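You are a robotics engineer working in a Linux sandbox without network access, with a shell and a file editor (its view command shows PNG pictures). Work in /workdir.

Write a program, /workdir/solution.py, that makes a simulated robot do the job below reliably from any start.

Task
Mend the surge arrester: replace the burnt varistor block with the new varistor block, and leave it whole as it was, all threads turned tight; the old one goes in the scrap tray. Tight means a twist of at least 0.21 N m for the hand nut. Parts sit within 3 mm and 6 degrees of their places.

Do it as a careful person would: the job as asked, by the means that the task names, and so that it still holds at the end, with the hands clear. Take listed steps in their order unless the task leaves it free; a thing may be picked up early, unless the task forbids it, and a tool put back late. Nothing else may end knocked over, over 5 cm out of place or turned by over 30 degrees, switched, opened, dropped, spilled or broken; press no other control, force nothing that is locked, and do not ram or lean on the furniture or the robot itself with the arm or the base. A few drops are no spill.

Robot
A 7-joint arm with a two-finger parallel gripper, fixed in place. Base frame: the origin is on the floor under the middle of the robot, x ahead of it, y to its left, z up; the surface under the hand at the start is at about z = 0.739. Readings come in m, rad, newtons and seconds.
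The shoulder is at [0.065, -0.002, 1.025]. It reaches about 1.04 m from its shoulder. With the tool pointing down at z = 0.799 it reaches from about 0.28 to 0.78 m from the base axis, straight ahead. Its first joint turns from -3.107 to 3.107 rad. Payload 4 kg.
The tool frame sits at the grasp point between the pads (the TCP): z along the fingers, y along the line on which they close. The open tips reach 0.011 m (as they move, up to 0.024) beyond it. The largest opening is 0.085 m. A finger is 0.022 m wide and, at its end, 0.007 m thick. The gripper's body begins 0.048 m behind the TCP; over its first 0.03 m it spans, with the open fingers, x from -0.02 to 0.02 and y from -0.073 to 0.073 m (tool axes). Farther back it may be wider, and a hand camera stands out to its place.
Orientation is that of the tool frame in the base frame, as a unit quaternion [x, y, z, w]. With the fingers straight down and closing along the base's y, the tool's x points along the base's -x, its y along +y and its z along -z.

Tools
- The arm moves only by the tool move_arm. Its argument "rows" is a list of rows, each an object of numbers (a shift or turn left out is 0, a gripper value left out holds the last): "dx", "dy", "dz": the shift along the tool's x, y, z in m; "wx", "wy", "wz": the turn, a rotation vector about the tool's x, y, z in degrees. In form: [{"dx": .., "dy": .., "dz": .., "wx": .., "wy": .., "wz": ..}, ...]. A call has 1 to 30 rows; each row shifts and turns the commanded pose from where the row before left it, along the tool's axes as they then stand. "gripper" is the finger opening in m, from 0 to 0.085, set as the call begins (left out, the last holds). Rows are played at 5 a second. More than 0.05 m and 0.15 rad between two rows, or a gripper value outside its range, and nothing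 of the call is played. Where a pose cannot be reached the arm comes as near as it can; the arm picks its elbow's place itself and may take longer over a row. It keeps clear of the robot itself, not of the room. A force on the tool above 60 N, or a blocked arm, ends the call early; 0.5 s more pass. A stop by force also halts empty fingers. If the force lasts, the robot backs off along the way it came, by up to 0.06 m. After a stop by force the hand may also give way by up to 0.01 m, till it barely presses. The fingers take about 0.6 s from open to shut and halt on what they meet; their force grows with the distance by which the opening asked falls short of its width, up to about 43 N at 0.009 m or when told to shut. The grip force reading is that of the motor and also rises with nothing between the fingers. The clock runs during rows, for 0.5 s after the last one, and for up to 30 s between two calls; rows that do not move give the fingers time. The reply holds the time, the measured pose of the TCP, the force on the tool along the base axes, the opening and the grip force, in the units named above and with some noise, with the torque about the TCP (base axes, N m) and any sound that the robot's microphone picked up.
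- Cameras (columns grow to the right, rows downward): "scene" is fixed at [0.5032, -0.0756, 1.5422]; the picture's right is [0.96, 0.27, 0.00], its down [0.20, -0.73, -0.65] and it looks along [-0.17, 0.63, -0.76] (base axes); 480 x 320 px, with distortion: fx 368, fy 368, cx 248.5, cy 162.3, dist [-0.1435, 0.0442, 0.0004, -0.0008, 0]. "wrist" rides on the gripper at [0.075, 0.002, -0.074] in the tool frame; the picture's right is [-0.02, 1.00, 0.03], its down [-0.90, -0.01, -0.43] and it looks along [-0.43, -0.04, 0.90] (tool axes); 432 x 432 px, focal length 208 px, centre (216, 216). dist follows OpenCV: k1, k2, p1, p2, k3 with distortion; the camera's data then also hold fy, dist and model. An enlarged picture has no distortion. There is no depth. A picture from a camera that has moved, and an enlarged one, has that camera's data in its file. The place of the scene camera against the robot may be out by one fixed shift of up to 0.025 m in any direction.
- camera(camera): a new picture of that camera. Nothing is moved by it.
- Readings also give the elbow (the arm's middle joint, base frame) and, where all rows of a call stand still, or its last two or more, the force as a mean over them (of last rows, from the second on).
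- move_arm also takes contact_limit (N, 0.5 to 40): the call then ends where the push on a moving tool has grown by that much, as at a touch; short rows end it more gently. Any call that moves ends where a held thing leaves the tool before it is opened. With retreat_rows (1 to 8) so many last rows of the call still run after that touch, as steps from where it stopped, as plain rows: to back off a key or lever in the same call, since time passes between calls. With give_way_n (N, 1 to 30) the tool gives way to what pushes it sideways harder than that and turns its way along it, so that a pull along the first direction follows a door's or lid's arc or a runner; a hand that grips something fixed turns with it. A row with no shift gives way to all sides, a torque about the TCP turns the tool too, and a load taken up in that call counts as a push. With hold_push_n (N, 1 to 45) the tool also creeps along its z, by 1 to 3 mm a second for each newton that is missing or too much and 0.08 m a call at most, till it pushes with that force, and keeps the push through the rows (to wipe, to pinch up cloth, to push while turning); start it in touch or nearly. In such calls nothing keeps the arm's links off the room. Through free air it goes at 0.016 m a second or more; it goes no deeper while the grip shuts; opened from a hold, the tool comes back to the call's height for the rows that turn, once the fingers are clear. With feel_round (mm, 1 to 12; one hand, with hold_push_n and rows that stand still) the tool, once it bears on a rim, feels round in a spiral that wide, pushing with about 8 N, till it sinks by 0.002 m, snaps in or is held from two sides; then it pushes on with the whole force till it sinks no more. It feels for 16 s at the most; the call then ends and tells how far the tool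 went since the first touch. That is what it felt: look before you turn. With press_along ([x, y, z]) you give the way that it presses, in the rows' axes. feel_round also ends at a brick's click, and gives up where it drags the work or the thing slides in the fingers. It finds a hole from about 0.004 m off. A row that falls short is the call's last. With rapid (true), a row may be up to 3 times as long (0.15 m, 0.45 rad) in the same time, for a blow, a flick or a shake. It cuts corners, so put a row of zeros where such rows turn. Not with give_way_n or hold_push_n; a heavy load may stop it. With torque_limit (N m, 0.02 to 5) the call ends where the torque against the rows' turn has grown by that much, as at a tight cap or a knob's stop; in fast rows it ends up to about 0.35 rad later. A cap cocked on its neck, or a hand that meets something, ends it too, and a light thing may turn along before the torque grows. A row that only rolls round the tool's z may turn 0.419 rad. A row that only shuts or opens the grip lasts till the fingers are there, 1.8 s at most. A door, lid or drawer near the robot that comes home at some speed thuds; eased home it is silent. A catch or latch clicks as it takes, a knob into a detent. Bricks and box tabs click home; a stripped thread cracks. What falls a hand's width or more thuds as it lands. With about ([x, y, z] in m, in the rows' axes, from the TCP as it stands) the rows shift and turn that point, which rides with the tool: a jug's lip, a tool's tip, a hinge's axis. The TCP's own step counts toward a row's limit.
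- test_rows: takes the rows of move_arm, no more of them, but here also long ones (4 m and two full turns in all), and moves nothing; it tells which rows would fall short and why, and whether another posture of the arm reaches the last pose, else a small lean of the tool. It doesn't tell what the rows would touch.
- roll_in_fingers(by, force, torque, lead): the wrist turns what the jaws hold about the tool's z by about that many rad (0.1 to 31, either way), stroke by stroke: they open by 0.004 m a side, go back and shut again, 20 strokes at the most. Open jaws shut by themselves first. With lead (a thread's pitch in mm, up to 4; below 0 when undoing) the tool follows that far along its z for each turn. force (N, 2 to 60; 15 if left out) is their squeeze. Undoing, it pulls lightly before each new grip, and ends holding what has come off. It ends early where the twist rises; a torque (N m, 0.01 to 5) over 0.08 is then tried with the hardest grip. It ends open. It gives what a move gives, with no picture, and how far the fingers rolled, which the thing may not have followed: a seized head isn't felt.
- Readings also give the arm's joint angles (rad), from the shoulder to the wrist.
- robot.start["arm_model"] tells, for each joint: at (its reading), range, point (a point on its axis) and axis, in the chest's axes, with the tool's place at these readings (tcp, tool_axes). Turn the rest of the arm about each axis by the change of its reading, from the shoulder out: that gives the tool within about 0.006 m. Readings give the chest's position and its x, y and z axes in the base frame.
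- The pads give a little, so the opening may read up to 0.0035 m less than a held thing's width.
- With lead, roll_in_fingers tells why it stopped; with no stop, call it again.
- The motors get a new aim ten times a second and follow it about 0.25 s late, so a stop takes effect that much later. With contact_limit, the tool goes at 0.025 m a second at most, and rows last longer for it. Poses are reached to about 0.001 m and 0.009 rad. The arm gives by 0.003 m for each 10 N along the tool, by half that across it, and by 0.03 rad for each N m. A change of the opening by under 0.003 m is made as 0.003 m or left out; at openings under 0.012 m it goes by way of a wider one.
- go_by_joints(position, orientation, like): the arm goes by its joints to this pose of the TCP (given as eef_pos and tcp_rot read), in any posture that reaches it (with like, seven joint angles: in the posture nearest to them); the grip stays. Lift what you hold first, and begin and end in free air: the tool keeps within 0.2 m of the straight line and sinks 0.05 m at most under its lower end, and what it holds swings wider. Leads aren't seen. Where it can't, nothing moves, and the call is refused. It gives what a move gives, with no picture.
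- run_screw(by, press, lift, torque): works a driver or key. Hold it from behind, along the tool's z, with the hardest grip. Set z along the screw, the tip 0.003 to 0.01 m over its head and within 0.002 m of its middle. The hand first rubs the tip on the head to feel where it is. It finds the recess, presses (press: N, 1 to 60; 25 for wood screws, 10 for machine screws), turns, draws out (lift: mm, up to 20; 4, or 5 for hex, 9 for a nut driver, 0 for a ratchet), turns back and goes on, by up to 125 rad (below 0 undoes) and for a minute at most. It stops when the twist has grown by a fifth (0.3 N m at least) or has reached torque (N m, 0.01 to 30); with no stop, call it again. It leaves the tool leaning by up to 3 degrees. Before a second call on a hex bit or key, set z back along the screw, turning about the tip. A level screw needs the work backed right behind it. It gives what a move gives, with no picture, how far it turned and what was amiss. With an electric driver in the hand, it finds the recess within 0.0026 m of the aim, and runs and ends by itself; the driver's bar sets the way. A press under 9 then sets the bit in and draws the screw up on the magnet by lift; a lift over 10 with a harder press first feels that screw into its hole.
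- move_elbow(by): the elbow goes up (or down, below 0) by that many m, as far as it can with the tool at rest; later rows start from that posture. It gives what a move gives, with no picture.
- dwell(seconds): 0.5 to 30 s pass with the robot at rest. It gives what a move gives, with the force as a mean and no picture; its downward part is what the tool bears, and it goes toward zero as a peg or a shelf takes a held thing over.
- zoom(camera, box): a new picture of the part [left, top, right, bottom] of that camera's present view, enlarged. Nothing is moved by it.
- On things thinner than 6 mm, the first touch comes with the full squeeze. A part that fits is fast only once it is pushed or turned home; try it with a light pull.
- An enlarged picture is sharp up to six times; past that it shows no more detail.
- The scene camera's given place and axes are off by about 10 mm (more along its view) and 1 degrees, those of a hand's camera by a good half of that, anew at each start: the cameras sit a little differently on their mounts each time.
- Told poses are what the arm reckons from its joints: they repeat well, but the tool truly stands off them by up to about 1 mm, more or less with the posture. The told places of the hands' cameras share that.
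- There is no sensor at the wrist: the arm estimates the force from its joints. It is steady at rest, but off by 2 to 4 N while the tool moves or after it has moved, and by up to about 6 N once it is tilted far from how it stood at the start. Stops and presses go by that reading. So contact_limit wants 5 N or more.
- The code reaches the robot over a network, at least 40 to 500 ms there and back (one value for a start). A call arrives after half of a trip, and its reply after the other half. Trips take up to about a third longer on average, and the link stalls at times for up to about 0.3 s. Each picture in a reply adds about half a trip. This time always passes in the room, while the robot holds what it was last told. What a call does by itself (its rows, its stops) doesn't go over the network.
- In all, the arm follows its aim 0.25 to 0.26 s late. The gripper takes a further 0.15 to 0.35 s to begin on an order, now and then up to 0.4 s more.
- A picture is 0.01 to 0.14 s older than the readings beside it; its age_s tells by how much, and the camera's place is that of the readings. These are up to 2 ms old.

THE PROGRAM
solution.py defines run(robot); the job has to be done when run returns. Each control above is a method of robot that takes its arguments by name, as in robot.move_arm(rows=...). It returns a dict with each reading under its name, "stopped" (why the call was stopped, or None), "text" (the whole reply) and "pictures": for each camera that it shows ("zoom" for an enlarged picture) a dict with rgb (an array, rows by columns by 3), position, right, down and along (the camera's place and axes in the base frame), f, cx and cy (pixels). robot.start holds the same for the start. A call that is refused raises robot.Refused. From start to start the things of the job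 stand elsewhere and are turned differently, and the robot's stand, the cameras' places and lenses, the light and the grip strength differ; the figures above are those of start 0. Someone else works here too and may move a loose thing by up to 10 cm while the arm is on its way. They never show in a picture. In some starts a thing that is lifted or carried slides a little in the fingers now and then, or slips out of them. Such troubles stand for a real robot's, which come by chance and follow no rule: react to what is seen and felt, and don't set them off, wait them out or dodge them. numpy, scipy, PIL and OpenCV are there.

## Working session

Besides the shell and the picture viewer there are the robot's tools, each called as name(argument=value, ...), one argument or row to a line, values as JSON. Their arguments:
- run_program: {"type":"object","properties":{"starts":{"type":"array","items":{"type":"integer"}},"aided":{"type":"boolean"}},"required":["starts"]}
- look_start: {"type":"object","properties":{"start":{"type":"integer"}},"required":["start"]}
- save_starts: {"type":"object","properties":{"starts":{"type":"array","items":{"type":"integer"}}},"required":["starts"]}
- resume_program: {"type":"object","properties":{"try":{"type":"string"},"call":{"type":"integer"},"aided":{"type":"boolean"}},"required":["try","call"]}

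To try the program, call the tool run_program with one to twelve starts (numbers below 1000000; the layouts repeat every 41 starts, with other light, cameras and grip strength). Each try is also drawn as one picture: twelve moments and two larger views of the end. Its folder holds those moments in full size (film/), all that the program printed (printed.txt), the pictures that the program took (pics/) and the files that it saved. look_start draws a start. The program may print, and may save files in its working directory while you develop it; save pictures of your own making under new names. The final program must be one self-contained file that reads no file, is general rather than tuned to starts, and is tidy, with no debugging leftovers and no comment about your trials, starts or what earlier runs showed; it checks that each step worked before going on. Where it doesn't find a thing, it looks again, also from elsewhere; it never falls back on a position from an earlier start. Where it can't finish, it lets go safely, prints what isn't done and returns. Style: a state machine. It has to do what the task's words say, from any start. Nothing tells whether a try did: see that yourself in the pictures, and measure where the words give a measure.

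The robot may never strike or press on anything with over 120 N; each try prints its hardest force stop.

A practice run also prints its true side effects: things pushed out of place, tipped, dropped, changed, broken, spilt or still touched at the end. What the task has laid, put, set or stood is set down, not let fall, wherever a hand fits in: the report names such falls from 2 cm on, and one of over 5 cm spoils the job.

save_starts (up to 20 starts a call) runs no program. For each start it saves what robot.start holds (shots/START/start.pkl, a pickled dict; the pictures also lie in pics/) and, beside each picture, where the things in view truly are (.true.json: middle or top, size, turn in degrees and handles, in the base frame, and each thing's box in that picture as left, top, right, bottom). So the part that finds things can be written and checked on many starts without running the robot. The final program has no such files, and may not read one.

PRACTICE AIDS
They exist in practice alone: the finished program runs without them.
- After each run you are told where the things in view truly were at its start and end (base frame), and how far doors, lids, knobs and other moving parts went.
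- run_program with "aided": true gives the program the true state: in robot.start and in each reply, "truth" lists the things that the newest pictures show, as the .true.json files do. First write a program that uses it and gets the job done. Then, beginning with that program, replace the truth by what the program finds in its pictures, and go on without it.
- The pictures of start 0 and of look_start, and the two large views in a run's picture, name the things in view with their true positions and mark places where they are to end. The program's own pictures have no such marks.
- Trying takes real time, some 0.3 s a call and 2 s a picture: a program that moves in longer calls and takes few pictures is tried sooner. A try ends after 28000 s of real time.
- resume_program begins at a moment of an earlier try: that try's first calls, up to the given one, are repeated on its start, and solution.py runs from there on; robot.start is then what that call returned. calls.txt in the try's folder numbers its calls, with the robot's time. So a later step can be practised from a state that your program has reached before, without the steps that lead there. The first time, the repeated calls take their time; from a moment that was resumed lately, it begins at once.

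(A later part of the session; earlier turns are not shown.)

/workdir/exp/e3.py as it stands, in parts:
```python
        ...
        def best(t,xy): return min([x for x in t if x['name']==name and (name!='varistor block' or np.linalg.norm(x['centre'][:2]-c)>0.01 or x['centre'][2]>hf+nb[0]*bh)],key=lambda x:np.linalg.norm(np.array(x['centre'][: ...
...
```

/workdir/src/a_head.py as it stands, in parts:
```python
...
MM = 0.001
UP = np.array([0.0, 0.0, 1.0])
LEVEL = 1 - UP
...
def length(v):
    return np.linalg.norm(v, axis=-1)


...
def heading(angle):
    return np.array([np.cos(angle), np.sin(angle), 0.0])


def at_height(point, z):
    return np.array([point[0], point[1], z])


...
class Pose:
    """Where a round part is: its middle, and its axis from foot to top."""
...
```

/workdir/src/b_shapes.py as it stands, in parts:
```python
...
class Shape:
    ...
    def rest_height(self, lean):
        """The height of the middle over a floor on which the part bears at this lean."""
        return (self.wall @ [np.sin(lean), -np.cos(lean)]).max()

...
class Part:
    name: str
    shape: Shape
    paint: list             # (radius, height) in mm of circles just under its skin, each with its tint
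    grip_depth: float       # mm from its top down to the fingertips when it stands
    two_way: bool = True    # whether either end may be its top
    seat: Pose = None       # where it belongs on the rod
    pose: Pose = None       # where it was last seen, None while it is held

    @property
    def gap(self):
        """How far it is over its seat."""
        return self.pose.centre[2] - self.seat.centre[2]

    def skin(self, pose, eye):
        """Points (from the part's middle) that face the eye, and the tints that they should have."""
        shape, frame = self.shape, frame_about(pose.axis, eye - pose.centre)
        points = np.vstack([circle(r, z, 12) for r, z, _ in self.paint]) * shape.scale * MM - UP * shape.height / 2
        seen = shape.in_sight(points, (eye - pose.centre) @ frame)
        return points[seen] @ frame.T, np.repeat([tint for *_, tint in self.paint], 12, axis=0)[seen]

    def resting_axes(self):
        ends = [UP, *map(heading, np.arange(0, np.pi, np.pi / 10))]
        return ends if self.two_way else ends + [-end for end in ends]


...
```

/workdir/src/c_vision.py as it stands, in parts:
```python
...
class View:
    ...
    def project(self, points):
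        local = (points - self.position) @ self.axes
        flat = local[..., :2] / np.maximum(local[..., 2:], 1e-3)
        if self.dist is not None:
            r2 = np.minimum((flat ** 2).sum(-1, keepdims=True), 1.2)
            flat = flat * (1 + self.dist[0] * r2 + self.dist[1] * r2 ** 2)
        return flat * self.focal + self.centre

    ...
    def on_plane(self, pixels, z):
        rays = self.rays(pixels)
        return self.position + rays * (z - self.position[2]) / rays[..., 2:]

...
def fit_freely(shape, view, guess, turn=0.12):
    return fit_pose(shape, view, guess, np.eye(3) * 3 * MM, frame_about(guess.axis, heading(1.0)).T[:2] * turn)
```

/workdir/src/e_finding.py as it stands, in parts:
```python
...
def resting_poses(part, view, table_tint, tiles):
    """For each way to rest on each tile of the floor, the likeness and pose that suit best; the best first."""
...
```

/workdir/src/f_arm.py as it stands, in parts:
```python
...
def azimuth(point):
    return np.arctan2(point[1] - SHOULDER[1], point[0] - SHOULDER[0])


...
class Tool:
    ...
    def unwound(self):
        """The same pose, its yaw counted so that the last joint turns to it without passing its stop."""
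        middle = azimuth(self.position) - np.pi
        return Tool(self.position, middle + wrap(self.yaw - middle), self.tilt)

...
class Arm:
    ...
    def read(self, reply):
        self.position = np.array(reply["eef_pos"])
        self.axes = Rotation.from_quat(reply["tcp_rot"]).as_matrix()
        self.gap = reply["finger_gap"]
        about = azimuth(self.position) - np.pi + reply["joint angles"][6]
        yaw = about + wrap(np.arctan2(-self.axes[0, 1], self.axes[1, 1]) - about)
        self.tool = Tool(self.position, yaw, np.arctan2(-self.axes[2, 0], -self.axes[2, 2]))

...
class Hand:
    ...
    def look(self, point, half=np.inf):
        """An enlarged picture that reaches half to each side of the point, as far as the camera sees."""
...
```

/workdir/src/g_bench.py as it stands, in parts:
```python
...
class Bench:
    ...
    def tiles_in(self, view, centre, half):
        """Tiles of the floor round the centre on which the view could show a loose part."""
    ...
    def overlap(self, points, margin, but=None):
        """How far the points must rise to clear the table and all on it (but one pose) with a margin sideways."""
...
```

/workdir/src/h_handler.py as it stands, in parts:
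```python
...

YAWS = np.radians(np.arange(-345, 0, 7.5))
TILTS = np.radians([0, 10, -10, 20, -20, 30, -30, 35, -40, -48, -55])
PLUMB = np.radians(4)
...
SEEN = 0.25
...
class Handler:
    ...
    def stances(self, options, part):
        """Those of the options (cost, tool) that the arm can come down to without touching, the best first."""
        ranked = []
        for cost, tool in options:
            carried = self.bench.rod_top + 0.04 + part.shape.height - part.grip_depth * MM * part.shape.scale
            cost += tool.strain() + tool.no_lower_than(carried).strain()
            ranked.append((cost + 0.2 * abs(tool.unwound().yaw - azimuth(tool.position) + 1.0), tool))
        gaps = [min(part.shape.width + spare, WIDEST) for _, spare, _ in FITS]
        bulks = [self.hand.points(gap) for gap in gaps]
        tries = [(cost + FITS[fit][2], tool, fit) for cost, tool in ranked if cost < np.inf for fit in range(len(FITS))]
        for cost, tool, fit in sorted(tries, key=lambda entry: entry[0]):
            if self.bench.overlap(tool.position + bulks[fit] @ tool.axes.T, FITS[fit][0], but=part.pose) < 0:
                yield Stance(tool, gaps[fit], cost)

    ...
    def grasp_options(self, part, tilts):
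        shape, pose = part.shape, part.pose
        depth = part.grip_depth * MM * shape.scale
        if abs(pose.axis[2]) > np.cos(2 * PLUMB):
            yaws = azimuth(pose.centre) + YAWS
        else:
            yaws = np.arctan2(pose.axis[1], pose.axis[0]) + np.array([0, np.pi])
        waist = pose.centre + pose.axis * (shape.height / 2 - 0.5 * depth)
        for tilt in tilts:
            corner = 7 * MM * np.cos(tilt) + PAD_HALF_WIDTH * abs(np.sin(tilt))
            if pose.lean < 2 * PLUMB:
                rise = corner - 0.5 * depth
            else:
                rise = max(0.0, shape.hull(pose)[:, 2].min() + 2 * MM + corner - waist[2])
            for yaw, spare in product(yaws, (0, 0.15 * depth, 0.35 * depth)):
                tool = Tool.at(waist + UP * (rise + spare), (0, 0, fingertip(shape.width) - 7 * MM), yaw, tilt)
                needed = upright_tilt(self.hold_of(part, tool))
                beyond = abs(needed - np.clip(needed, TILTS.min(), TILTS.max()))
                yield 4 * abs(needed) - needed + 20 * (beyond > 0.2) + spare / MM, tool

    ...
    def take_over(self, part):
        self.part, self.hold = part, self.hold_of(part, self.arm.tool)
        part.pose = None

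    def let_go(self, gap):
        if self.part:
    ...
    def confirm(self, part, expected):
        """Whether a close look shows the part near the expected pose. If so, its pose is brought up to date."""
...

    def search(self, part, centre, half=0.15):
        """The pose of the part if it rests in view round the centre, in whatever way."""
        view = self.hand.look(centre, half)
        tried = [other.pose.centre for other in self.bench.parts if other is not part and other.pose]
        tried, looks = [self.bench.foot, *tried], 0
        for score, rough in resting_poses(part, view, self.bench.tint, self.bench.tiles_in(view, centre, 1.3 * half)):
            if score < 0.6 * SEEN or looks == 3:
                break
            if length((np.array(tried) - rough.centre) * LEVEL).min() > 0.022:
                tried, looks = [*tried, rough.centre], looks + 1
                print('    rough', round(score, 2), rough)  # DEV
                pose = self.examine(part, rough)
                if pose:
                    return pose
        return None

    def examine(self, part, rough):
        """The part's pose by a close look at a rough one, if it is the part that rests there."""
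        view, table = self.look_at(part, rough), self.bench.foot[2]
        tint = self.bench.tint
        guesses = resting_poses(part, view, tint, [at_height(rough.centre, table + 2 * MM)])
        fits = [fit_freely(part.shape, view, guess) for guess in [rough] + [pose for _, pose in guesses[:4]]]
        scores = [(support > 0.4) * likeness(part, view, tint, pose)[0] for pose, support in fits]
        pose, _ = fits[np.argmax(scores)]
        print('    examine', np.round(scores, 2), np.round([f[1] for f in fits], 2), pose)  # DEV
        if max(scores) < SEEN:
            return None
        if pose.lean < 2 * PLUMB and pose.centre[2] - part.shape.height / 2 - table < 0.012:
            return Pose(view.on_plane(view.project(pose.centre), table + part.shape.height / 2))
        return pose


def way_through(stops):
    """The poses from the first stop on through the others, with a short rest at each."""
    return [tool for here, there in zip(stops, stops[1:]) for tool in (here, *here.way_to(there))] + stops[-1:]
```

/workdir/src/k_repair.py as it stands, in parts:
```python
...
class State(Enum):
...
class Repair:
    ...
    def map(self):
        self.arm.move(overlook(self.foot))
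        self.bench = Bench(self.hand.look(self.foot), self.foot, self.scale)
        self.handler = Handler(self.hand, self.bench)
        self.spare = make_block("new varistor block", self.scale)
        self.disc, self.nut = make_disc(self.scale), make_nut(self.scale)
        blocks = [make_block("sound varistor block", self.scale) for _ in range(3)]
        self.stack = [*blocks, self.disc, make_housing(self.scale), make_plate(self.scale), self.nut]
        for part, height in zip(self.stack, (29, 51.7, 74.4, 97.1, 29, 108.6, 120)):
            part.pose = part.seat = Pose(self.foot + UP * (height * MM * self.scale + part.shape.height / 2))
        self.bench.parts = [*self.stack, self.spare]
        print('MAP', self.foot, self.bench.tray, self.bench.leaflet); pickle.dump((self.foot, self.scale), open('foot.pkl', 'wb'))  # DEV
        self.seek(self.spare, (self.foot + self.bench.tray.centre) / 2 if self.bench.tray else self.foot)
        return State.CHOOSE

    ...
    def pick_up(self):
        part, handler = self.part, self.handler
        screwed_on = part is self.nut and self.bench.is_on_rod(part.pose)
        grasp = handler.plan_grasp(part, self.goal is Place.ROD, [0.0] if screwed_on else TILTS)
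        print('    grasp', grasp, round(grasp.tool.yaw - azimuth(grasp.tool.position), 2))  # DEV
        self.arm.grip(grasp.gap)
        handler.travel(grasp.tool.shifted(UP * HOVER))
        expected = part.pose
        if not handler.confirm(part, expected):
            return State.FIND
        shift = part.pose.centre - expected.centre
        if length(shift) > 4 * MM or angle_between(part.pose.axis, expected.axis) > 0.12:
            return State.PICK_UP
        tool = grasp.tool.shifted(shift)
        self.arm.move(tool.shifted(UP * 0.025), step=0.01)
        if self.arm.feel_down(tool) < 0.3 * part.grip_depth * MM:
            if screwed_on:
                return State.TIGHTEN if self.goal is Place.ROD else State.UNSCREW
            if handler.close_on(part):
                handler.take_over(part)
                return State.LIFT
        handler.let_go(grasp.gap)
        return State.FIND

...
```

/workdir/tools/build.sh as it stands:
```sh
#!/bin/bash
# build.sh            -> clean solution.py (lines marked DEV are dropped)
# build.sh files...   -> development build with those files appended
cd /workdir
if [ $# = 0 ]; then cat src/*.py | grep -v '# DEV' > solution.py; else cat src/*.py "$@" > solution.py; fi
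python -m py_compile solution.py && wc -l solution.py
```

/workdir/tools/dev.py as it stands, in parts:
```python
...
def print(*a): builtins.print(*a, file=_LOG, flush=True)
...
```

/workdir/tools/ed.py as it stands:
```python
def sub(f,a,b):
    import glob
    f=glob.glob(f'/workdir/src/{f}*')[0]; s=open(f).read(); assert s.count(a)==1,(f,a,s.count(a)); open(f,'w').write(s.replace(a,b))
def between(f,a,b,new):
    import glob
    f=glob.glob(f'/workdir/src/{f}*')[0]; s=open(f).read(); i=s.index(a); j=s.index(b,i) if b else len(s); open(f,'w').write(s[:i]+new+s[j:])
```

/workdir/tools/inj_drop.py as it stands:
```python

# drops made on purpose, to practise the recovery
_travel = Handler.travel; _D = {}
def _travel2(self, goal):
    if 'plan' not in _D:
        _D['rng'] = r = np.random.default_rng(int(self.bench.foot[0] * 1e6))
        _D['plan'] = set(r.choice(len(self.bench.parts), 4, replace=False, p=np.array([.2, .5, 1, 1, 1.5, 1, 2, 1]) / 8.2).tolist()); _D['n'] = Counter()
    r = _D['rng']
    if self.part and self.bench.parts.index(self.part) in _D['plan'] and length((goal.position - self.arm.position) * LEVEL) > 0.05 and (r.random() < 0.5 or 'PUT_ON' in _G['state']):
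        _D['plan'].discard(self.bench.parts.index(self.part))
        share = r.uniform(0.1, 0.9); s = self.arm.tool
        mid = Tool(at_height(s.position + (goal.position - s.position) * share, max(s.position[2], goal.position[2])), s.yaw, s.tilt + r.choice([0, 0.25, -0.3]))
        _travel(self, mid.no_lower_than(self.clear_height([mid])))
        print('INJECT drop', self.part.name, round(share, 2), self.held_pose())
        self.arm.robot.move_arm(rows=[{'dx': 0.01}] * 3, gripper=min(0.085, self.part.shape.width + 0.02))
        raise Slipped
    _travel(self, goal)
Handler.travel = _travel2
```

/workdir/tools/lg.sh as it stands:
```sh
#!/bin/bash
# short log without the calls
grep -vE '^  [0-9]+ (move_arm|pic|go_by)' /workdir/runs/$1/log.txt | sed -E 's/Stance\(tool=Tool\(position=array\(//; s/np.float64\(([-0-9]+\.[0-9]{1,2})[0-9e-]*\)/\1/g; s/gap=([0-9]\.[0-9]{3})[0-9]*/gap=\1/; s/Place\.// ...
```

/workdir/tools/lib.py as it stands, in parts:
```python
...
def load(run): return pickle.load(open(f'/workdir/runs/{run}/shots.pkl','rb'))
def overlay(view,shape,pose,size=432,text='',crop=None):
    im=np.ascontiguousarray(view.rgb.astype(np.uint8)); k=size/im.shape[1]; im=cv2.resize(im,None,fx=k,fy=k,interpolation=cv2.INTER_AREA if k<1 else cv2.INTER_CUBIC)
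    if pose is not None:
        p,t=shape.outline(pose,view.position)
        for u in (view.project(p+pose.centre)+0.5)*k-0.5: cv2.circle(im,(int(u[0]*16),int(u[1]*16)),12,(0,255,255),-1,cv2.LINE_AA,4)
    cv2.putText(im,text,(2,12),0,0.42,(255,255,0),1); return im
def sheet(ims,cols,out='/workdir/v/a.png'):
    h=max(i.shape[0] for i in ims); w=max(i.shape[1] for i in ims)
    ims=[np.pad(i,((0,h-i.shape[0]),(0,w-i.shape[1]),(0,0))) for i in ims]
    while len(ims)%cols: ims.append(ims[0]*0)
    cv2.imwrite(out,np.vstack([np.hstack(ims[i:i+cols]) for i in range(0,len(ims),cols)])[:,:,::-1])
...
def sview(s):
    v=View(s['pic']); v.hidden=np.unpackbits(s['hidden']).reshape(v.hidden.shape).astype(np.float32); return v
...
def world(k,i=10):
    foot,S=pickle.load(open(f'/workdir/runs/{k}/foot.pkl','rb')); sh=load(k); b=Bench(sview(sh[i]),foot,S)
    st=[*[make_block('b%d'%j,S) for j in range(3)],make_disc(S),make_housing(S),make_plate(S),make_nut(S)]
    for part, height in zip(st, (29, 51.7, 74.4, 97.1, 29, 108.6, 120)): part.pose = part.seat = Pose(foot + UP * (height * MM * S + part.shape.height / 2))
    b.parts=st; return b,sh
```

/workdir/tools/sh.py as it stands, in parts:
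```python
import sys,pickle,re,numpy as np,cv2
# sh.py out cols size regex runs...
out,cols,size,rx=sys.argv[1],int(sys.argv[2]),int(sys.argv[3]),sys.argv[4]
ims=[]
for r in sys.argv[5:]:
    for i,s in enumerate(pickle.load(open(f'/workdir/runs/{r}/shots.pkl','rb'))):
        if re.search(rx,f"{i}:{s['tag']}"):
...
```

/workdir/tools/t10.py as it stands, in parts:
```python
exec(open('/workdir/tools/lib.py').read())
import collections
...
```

View /workdir/v/a.png

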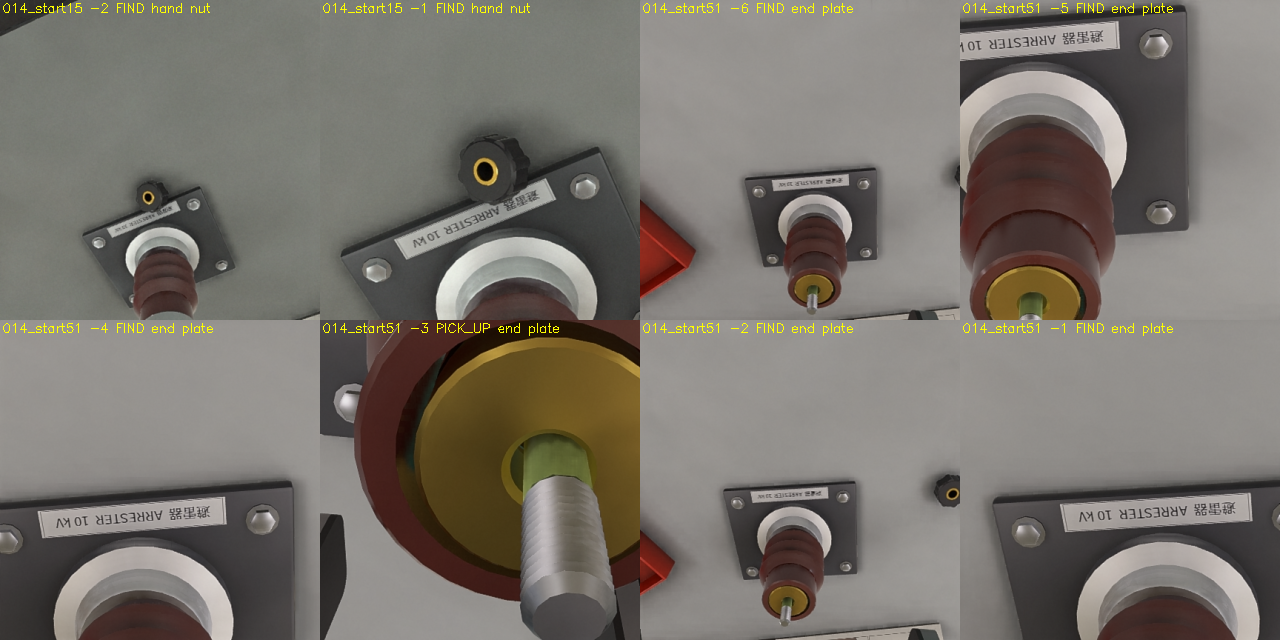

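```bash
cd /workdir && python - <<'E'
import sys; sys.path.insert(0,'tools')
from ed import *
sub('b_','''    pose: Pose = None       # where it was last seen, None while it is held
''','''    pose: Pose = None       # where it was last seen, None while it is held
    misses: list = field(default_factory=list)      # where the hand came for it in vain
''')
between('h_','        if abs(pose.axis[2]) > np.cos(2 * PLUMB):','        waist =','''        yaws = (np.arctan2(pose.axis[1], pose.axis[0]) if pose.lean > PLUMB else azimuth(pose.centre)) + YAWS
        skews = {yaw: abs(pose.axis @ heading(yaw + np.pi / 2)) for yaw in yaws}
        yaws = [yaw for yaw in yaws if skews[yaw] < 0.45]
''')
sub('h_','+ spare / MM, tool','+ spare / MM + 40 * skews[yaw], tool')
sub('h_','YAWS = np.radians(np.arange(-345, 0, 7.5))','YAWS = np.radians(np.arange(-360, 0, 7.5))')
sub('h_','''            ranked.append((cost + 0.2 * abs(tool.unwound().yaw - azimuth(tool.position) + 1.0), tool))
''','''            turn = tool.unwound().yaw - azimuth(tool.position)
            if abs(turn + np.pi) < 3.0:
                ranked.append((cost + 0.2 * abs(turn + 1.0), tool))
''')
between('h_','    def search(self','    def examine','''    def search(self, part, centre):
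        """The pose of the part if it rests in view round the centre, in whatever way."""
        view, bench = self.hand.look(centre, 0.15), self.bench
        taken = [bench.foot] + [other.pose.centre for other in bench.parts if other is not part and other.pose]
        tried = []
        for score, rough in resting_poses(part, view, bench.tint, bench.tiles_in(view, centre, 0.2)):
            if score < 0.6 * SEEN or len(tried) == 3:
                break
            if count_near(rough.centre, taken + tried) == 0 and count_near(rough.centre, part.misses) < 2:
                tried.append(rough.centre)
                print('    rough', round(score, 2), rough)  # DEV
                pose = self.examine(part, rough)
                if pose and count_near(pose.centre, part.misses) < 2:
                    return pose
        return None

''')
between('h_','        if pose.lean < 2 * PLUMB and pose.centre[2]','def way_through','''        axis = UP if pose.lean < 2 * PLUMB else pose.axis
        floor = pose.centre[2] + self.bench.overlap(pose.centre[None], 0, but=part.pose)
        height = floor + part.shape.rest_height(np.arccos(axis[2]))
        return Pose(view.on_plane(view.project(pose.centre), height), axis)


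def count_near(point, places):
    return sum(length((place - point) * LEVEL) < 0.022 for place in places)


''')
sub('k_','''        if not handler.confirm(part, expected):
            return State.FIND
        shift''','''        if not handler.confirm(part, expected):
            part.misses.append(expected.centre)
            return State.FIND
        shift''')
sub('h_','''        part.pose = None

''','''        part.pose, part.misses = None, []

''')
E
tools/build.sh tools/dev.py tools/inj_drop.py; tools/lg.sh 014_start17 | grep -A44 "housing slipped" | cut -c1-140
```

```text
1494 solution.py
The porcelain housing slipped out of the fingers.
STATE FIND porcelain housing ROD
 rough 0.36 Pose(centre=([0.291, 0.469, 0.766]), axis=([ 0.951, -0.309 , -0. ]))
 examine [0.5 0.5 0. 0.51 0.5 ] [0.44 0.44 0.35 0.45 0.44] Pose(centre=([0.296, 0.470, 0.758]), axis=([ 0.938, -0.338, 0.067]))
STATE PICK_UP porcelain housing ROD
 grasp [0.328, 0.459 , 0.775]), yaw=-0.34, tilt=-0.17), gap=0.06, cost=24.06) -1.39
 confirm porcelain housing [-2.638 -0.342 -0.000] 0.37 0.32
 free [-3.502 -0.983 3.255] [ 0.939 -0.334 0.071] 0.49
STATE PICK_UP porcelain housing ROD
 grasp [0.325 , 0.458, 0.779 ]), yaw=-0.34, tilt=-0.17), gap=0.06, cost=24.05) -1.39
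 confirm porcelain housing [ 0.293 0.071 -0.001] 0.49 0.48
STATE LIFT porcelain housing ROD
 hold [ 0.647 -0.218 1.048] 0.43 [ 0.967 -0.144 0.727] 0.009 0.44
STATE PUT_ON porcelain housing ROD
STATE SET_DOWN porcelain housing ROD
 release [0.276, 0.520, 0.783]), yaw=-0.33, tilt=-0.24), gap=0.06, cost=31.51)
 ground 1246 655 0
 confirm porcelain housing [-1.213 -3.719 0.000] 0.44 0.38
 free [-1.141 -3.826 -0.319] [ 0.945 -0.318 0.068] 0.53
STATE PICK_UP porcelain housing ROD
 grasp [0.280, 0.515, 0.775]), yaw=-0.32, tilt=-0.69), gap=0.06, cost=2.51) -1.49
 confirm porcelain housing [-0.239 -0.140 0.001] 0.47 0.4
 free [-0.892 0.026 0.374] [ 0.947 -0.319 0.034] 0.6
STATE LIFT porcelain housing ROD
 hold [ 1.242 -0.119 -1.065] 0.52 [ 1.013 -0.177 -0.113 ] 0.027 0.62
STATE PUT_ON porcelain housing ROD
STATE SET_DOWN porcelain housing ROD
 release [0.238, 0.533, 0.826]), yaw=-0.19, tilt=0.63), gap=0.06, cost=4.10)
 ground 1246 0 0
 confirm porcelain housing [ 2.150 4.110 -0.004] 0.52 0.4
STATE PICK_UP porcelain housing ROD
 grasp [0.245 , 0.537, 0.821]), yaw=0.19, tilt=0.0), gap=0.06, cost=0.00) -1.05
 confirm porcelain housing [-0.025 -0.157 -0.006] 0.6 0.57
STATE LIFT porcelain housing ROD
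 hold [-0.410 0.350 0.814] 0.63 [-0.537 0.350 0.873] 0.002 0.64
STATE PUT_ON porcelain housing ROD
 hold [ 0.726 -0.048 0.225] 0.34 [-0.834 -0.042 0.499] 0.032 0.55
 short -0.5 of 108.2 [0.432, 0.436 , 0.852]), yaw=-0.18, tilt=-0.00), gap=0.06, cost=0.00)
 confirm porcelain housing [ 0.014 0.333 -1.130] 0.55 0.5
 gap -1.1
STATE CHOOSE porcelain housing ROD
STATE PICK_UP end plate ROD
 grasp [0.273, 0.413 , 0.758]), yaw=0.04, tilt=0.0), gap=0.06, cost=0.00) -1.05
 confirm end plate [0.058 0.165 0.006] 0.67 0.81
STATE LIFT end plate ROD
```

```bash
cd /workdir && rm -f v/a.png; python - <<'E'
import sys; sys.path.insert(0,'tools')
from ed import *
sub('h_','''        height = floor + part.shape''','''        height = min(floor, table + 8 * MM) + part.shape''')
exec(open('/workdir/tools/lib.py').read())
ims=[]
for k in ('014_start17','014_start51','014_start19'):
    b,sh=world(k); h=b.parts[4]; n=0
    for i,s in enumerate(sh):
        t=[t for t in s['truth'] if 'housing' in t['name'] and t['tilt']==90]
        if t and s['half']<0.09 and length(t[0]['centre']-s['point'])<0.015 and s['tag'].startswith(('FIND','PICK')):
            n+=1
            if n>2: break
            v=sview(s); best=max((fit_freely(h.shape,v,g) for _,g in resting_poses(h,v,b.tint,[at_height(s['point'],b.foot[2])])[:3]),key=lambda x:x[1])
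            print(k,i,best,t[0]['centre']); ims.append(overlay(v,h.shape,best[0],520))
sheet(ims,3)
E
```

```text
014_start17 61 (Pose(centre=array([0.3 , 0.47, 0.76]), axis=array([ 0.94, -0.34,  0.07])), np.float64(0.4471835036012349)) [0.292, 0.471, 0.765]
014_start17 62 (Pose(centre=array([0.29, 0.47, 0.76]), axis=array([ 0.94, -0.33,  0.07])), np.float64(0.4892972900292301)) [0.292, 0.471, 0.765]
014_start51 79 (Pose(centre=array([0.07, 0.47, 0.77]), axis=array([-0.08, -1.  ,  0.01])), np.float64(0.6677568868209406)) [0.07, 0.466, 0.777]
014_start51 80 (Pose(centre=array([0.07, 0.46, 0.77]), axis=array([-0.08, -1.  ,  0.02])), np.float64(0.5730117053310003)) [0.07, 0.466, 0.777]
014_start19 30 (Pose(centre=array([0.04, 0.55, 0.78]), axis=array([-0.94, -0.34,  0.  ])), np.float64(0.6854279277232422)) [0.043, 0.545, 0.778]
014_start19 31 (Pose(centre=array([0.04, 0.55, 0.78]), axis=array([-0.94, -0.33,  0.01])), np.float64(0.665774391918945)) [0.043, 0.545, 0.778]
```

View /workdir/v/a.png

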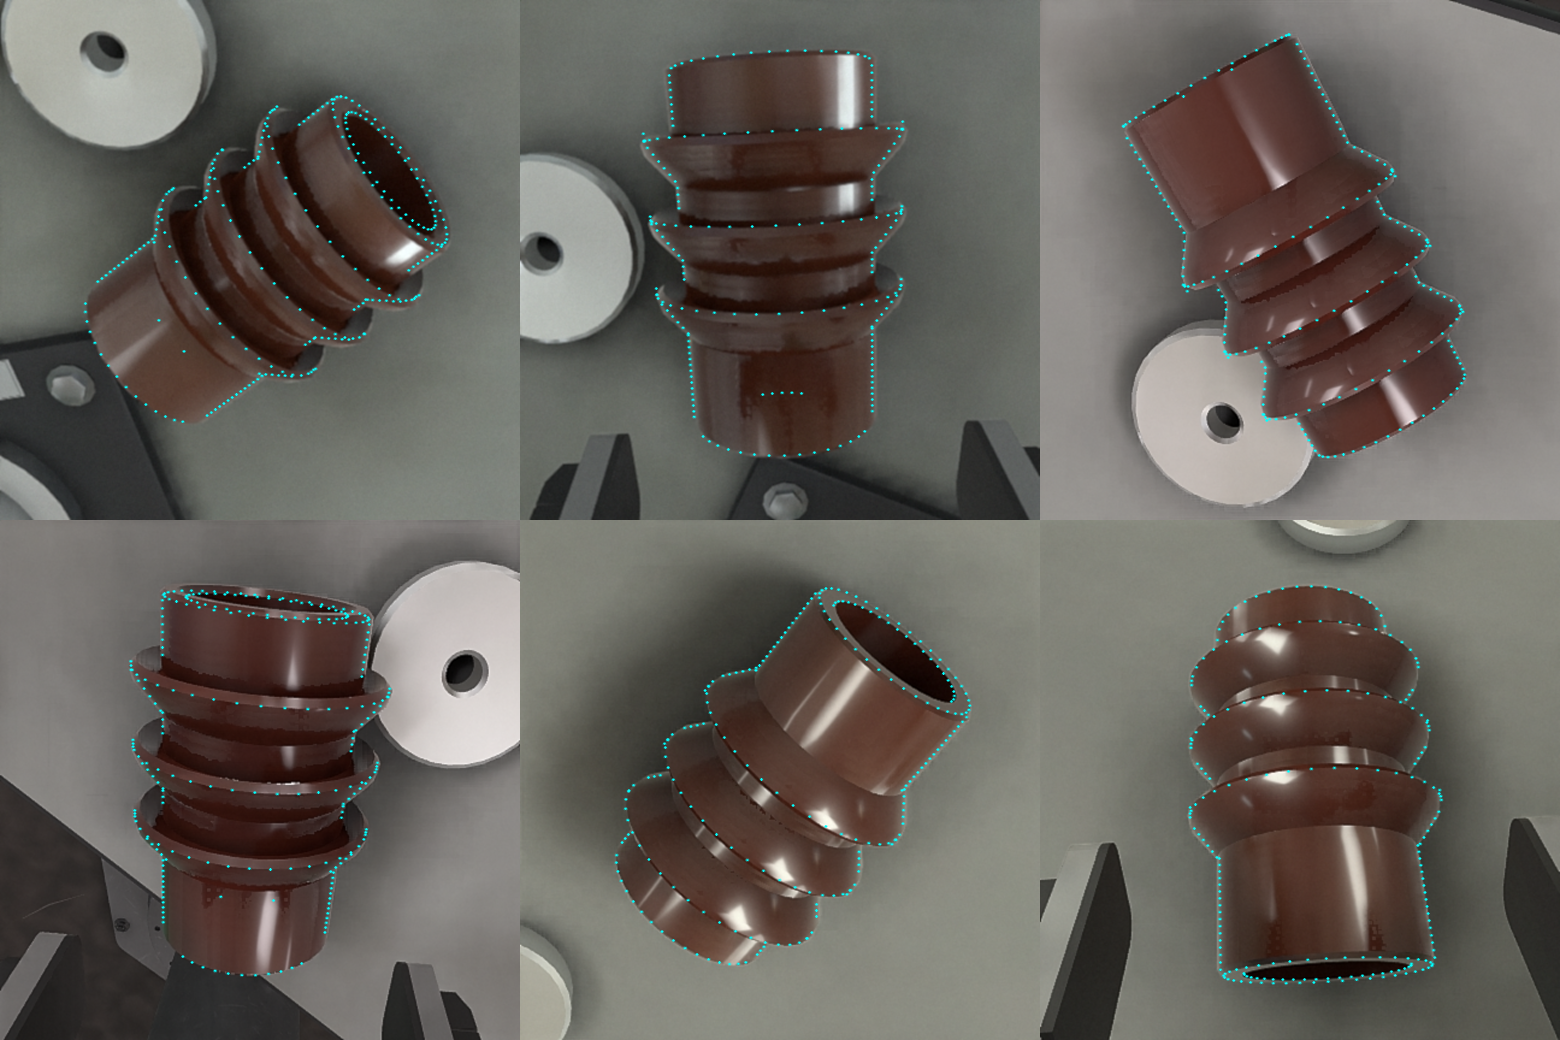

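```bash
cd /workdir && cat > tools/moved.py <<'E'
import sys,glob,pickle,numpy as np
for d in sorted(x for n in sys.argv[1:] for x in glob.glob(f'/workdir/runs/{n}_start*')):
    sh=pickle.load(open(d+'/shots.pkl','rb')); last={}; out=[]
    for i,s in enumerate(sh):
        names=[t['name'] for t in s['truth'] or []]
        for t in s['truth'] or []:
            if t['name']=='varistor block' or (t['name']=='scrap tray' and 'top' not in t): continue
            c=np.array(t.get('centre',t.get('top'))); n=t['name']
            if n in last:
                j,p=last[n]
                handled=any(n in sh[k]['tag'] and not sh[k]['tag'].startswith('PICK') for k in range(j+1,i+1))
                if np.linalg.norm(c-p)>0.006 and not handled: out.append(f"{n} {np.linalg.norm(c-p)*100:.0f}cm [{sh[j]['tag']}]->[{s['tag']}] {j}-{i}")
            last[n]=(i,c)
    if out: print(d[-11:],out)
E
python tools/moved.py 011 012 013 014 | sed 's/varistor //g'
```

```text
/011_start9 ['hand nut 6cm [PUT_ON end plate]->[PICK_UP hand nut] 52-53']
012_start12 ['porcelain housing 8cm [PUT_ON pressure disc]->[PICK_UP porcelain housing] 55-56']
013_start13 ['pressure disc 6cm [LIFT new block]->[PICK_UP pressure disc] 42-50']
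014_start16 ['pressure disc 3cm [SET_DOWN pressure disc]->[FIND new block] 48-60']
014_start17 ['hand nut 13cm [LIFT porcelain housing]->[FIND porcelain housing] 59-60']
014_start45 ['scrap tray 24cm [LIFT burnt block]->[LIFT burnt block] 49-53']
```

```bash
cd /workdir && awk '/ pic 49 /,/ pic 53 /' runs/014_start45/log.txt | sed -E "s/ q \[[^]]*\]//; s/np.float64//g; s/array//g" | cut -c1-190; rm -f v/a.png; python tools/sh.py v/a.png 5 300 '^(50|51|52|53|54):' 014_start45
```

```text
  152 pic 49 0.03776999999999994
    hold [-0.2996 -0.0288 -0.2069] 0.54 [-0.5959 -0.1042  0.0364] 0.015 0.62
STATE SET_DOWN burnt varistor block Place.TRAY
    release Stance(tool=Tool(position=([ 0.5213, -0.2115,  0.7808]), yaw=(-1.346246646546861), tilt=(-0.00555353123209196)), gap=(0.05153999999999988), cost=(0.0167341948467886))
  153 move_arm 7  t 461.9 p [0.6114, -0.114, 0.9285] F [0.8, -1.0, 0.7] g 0.0312  
INJECT drop burnt varistor block 0.25 Pose(centre=([ 0.6114, -0.114 ,  0.9124]), axis=([0.0001, 0.0013, 1.    ]))
  154 move_arm 3 {'gripper': (0.052)} t 463.2 p [0.5999, -0.0858, 0.9281] F [0.4, -3.2, 0.9] g 0.0516  ['heard: thud']
The burnt varistor block slipped out of the fingers.
  155 move_arm 1 {'gripper': 0.046} t 464.4 p [0.5993, -0.0863, 0.9281] F [0.4, -2.4, 2.4] g 0.0456  
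STATE FIND burnt varistor block Place.TRAY
  156 move_arm 2  t 465.6 p [0.5993, -0.0863, 0.928] F [0.3, -2.3, 2.2] g 0.0456  
  157 move_arm 1 {'gripper': 0.085} t 466.9 p [0.6002, -0.0861, 0.9283] F [0.1, -2.3, 1.8] g 0.0852  
  158 move_arm 9  t 469.3 p [0.5714, -0.0732, 1.0115] F [2.2, -2.3, 0.0] g 0.0852  
  159 pic 50 0.15
    rough 0.32 Pose(centre=([ 0.4604, -0.107 ,  0.7597]), axis=([0., 0., 1.]))
  160 pic 51 0.03776999999999994
    examine [0.63 0.63 0.   0.   0.  ] [0.61 0.61 0.24 0.28 0.28] Pose(centre=([ 0.4592, -0.1084,  0.7574]), axis=([0.0012, 0.0025, 1.    ]))
STATE PICK_UP burnt varistor block Place.TRAY
    grasp Stance(tool=Tool(position=([ 0.4593, -0.1083,  0.7732]), yaw=(-1.312026192643789), tilt=(0.0)), gap=(0.05153999999999988), cost=(0.009439510239319483)) -1.05
  161 move_arm 1 {'gripper': 0.052} t 476.2 p [0.5714, -0.0732, 1.0114] F [2.1, -2.2, 0.0] g 0.0512  
  162 move_arm 12  t 479.3 p [0.4592, -0.1092, 0.8138] F [1.8, -0.6, 2.5] g 0.0512  
  163 pic 52 0.03776999999999994
    confirm burnt varistor block [ 0.2356  0.3207 -0.0021] 0.72 0.84
  164 move_arm 3  t 481.1 p [0.4593, -0.1075, 0.7979] F [0.3, -1.7, 2.8] g 0.0512  
  165 move_arm 8 {'contact_limit': 7} t 483.3 p [0.4594, -0.1082, 0.7738] F [0.6, -2.2, 2.5] g 0.0512  
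  166 move_arm 1 {'gripper': 0.02} t 484.7 p [0.4595, -0.1082, 0.774] F [0.7, -2.3, 3.0] g 0.0312  
STATE LIFT burnt varistor block Place.TRAY
  167 move_arm 3 {'contact_limit': 25} t 486.1 p [0.4591, -0.108, 0.7884] F [0.9, -1.2, -1.3] g 0.0312  
  168 pic 53 0.03776999999999994
```

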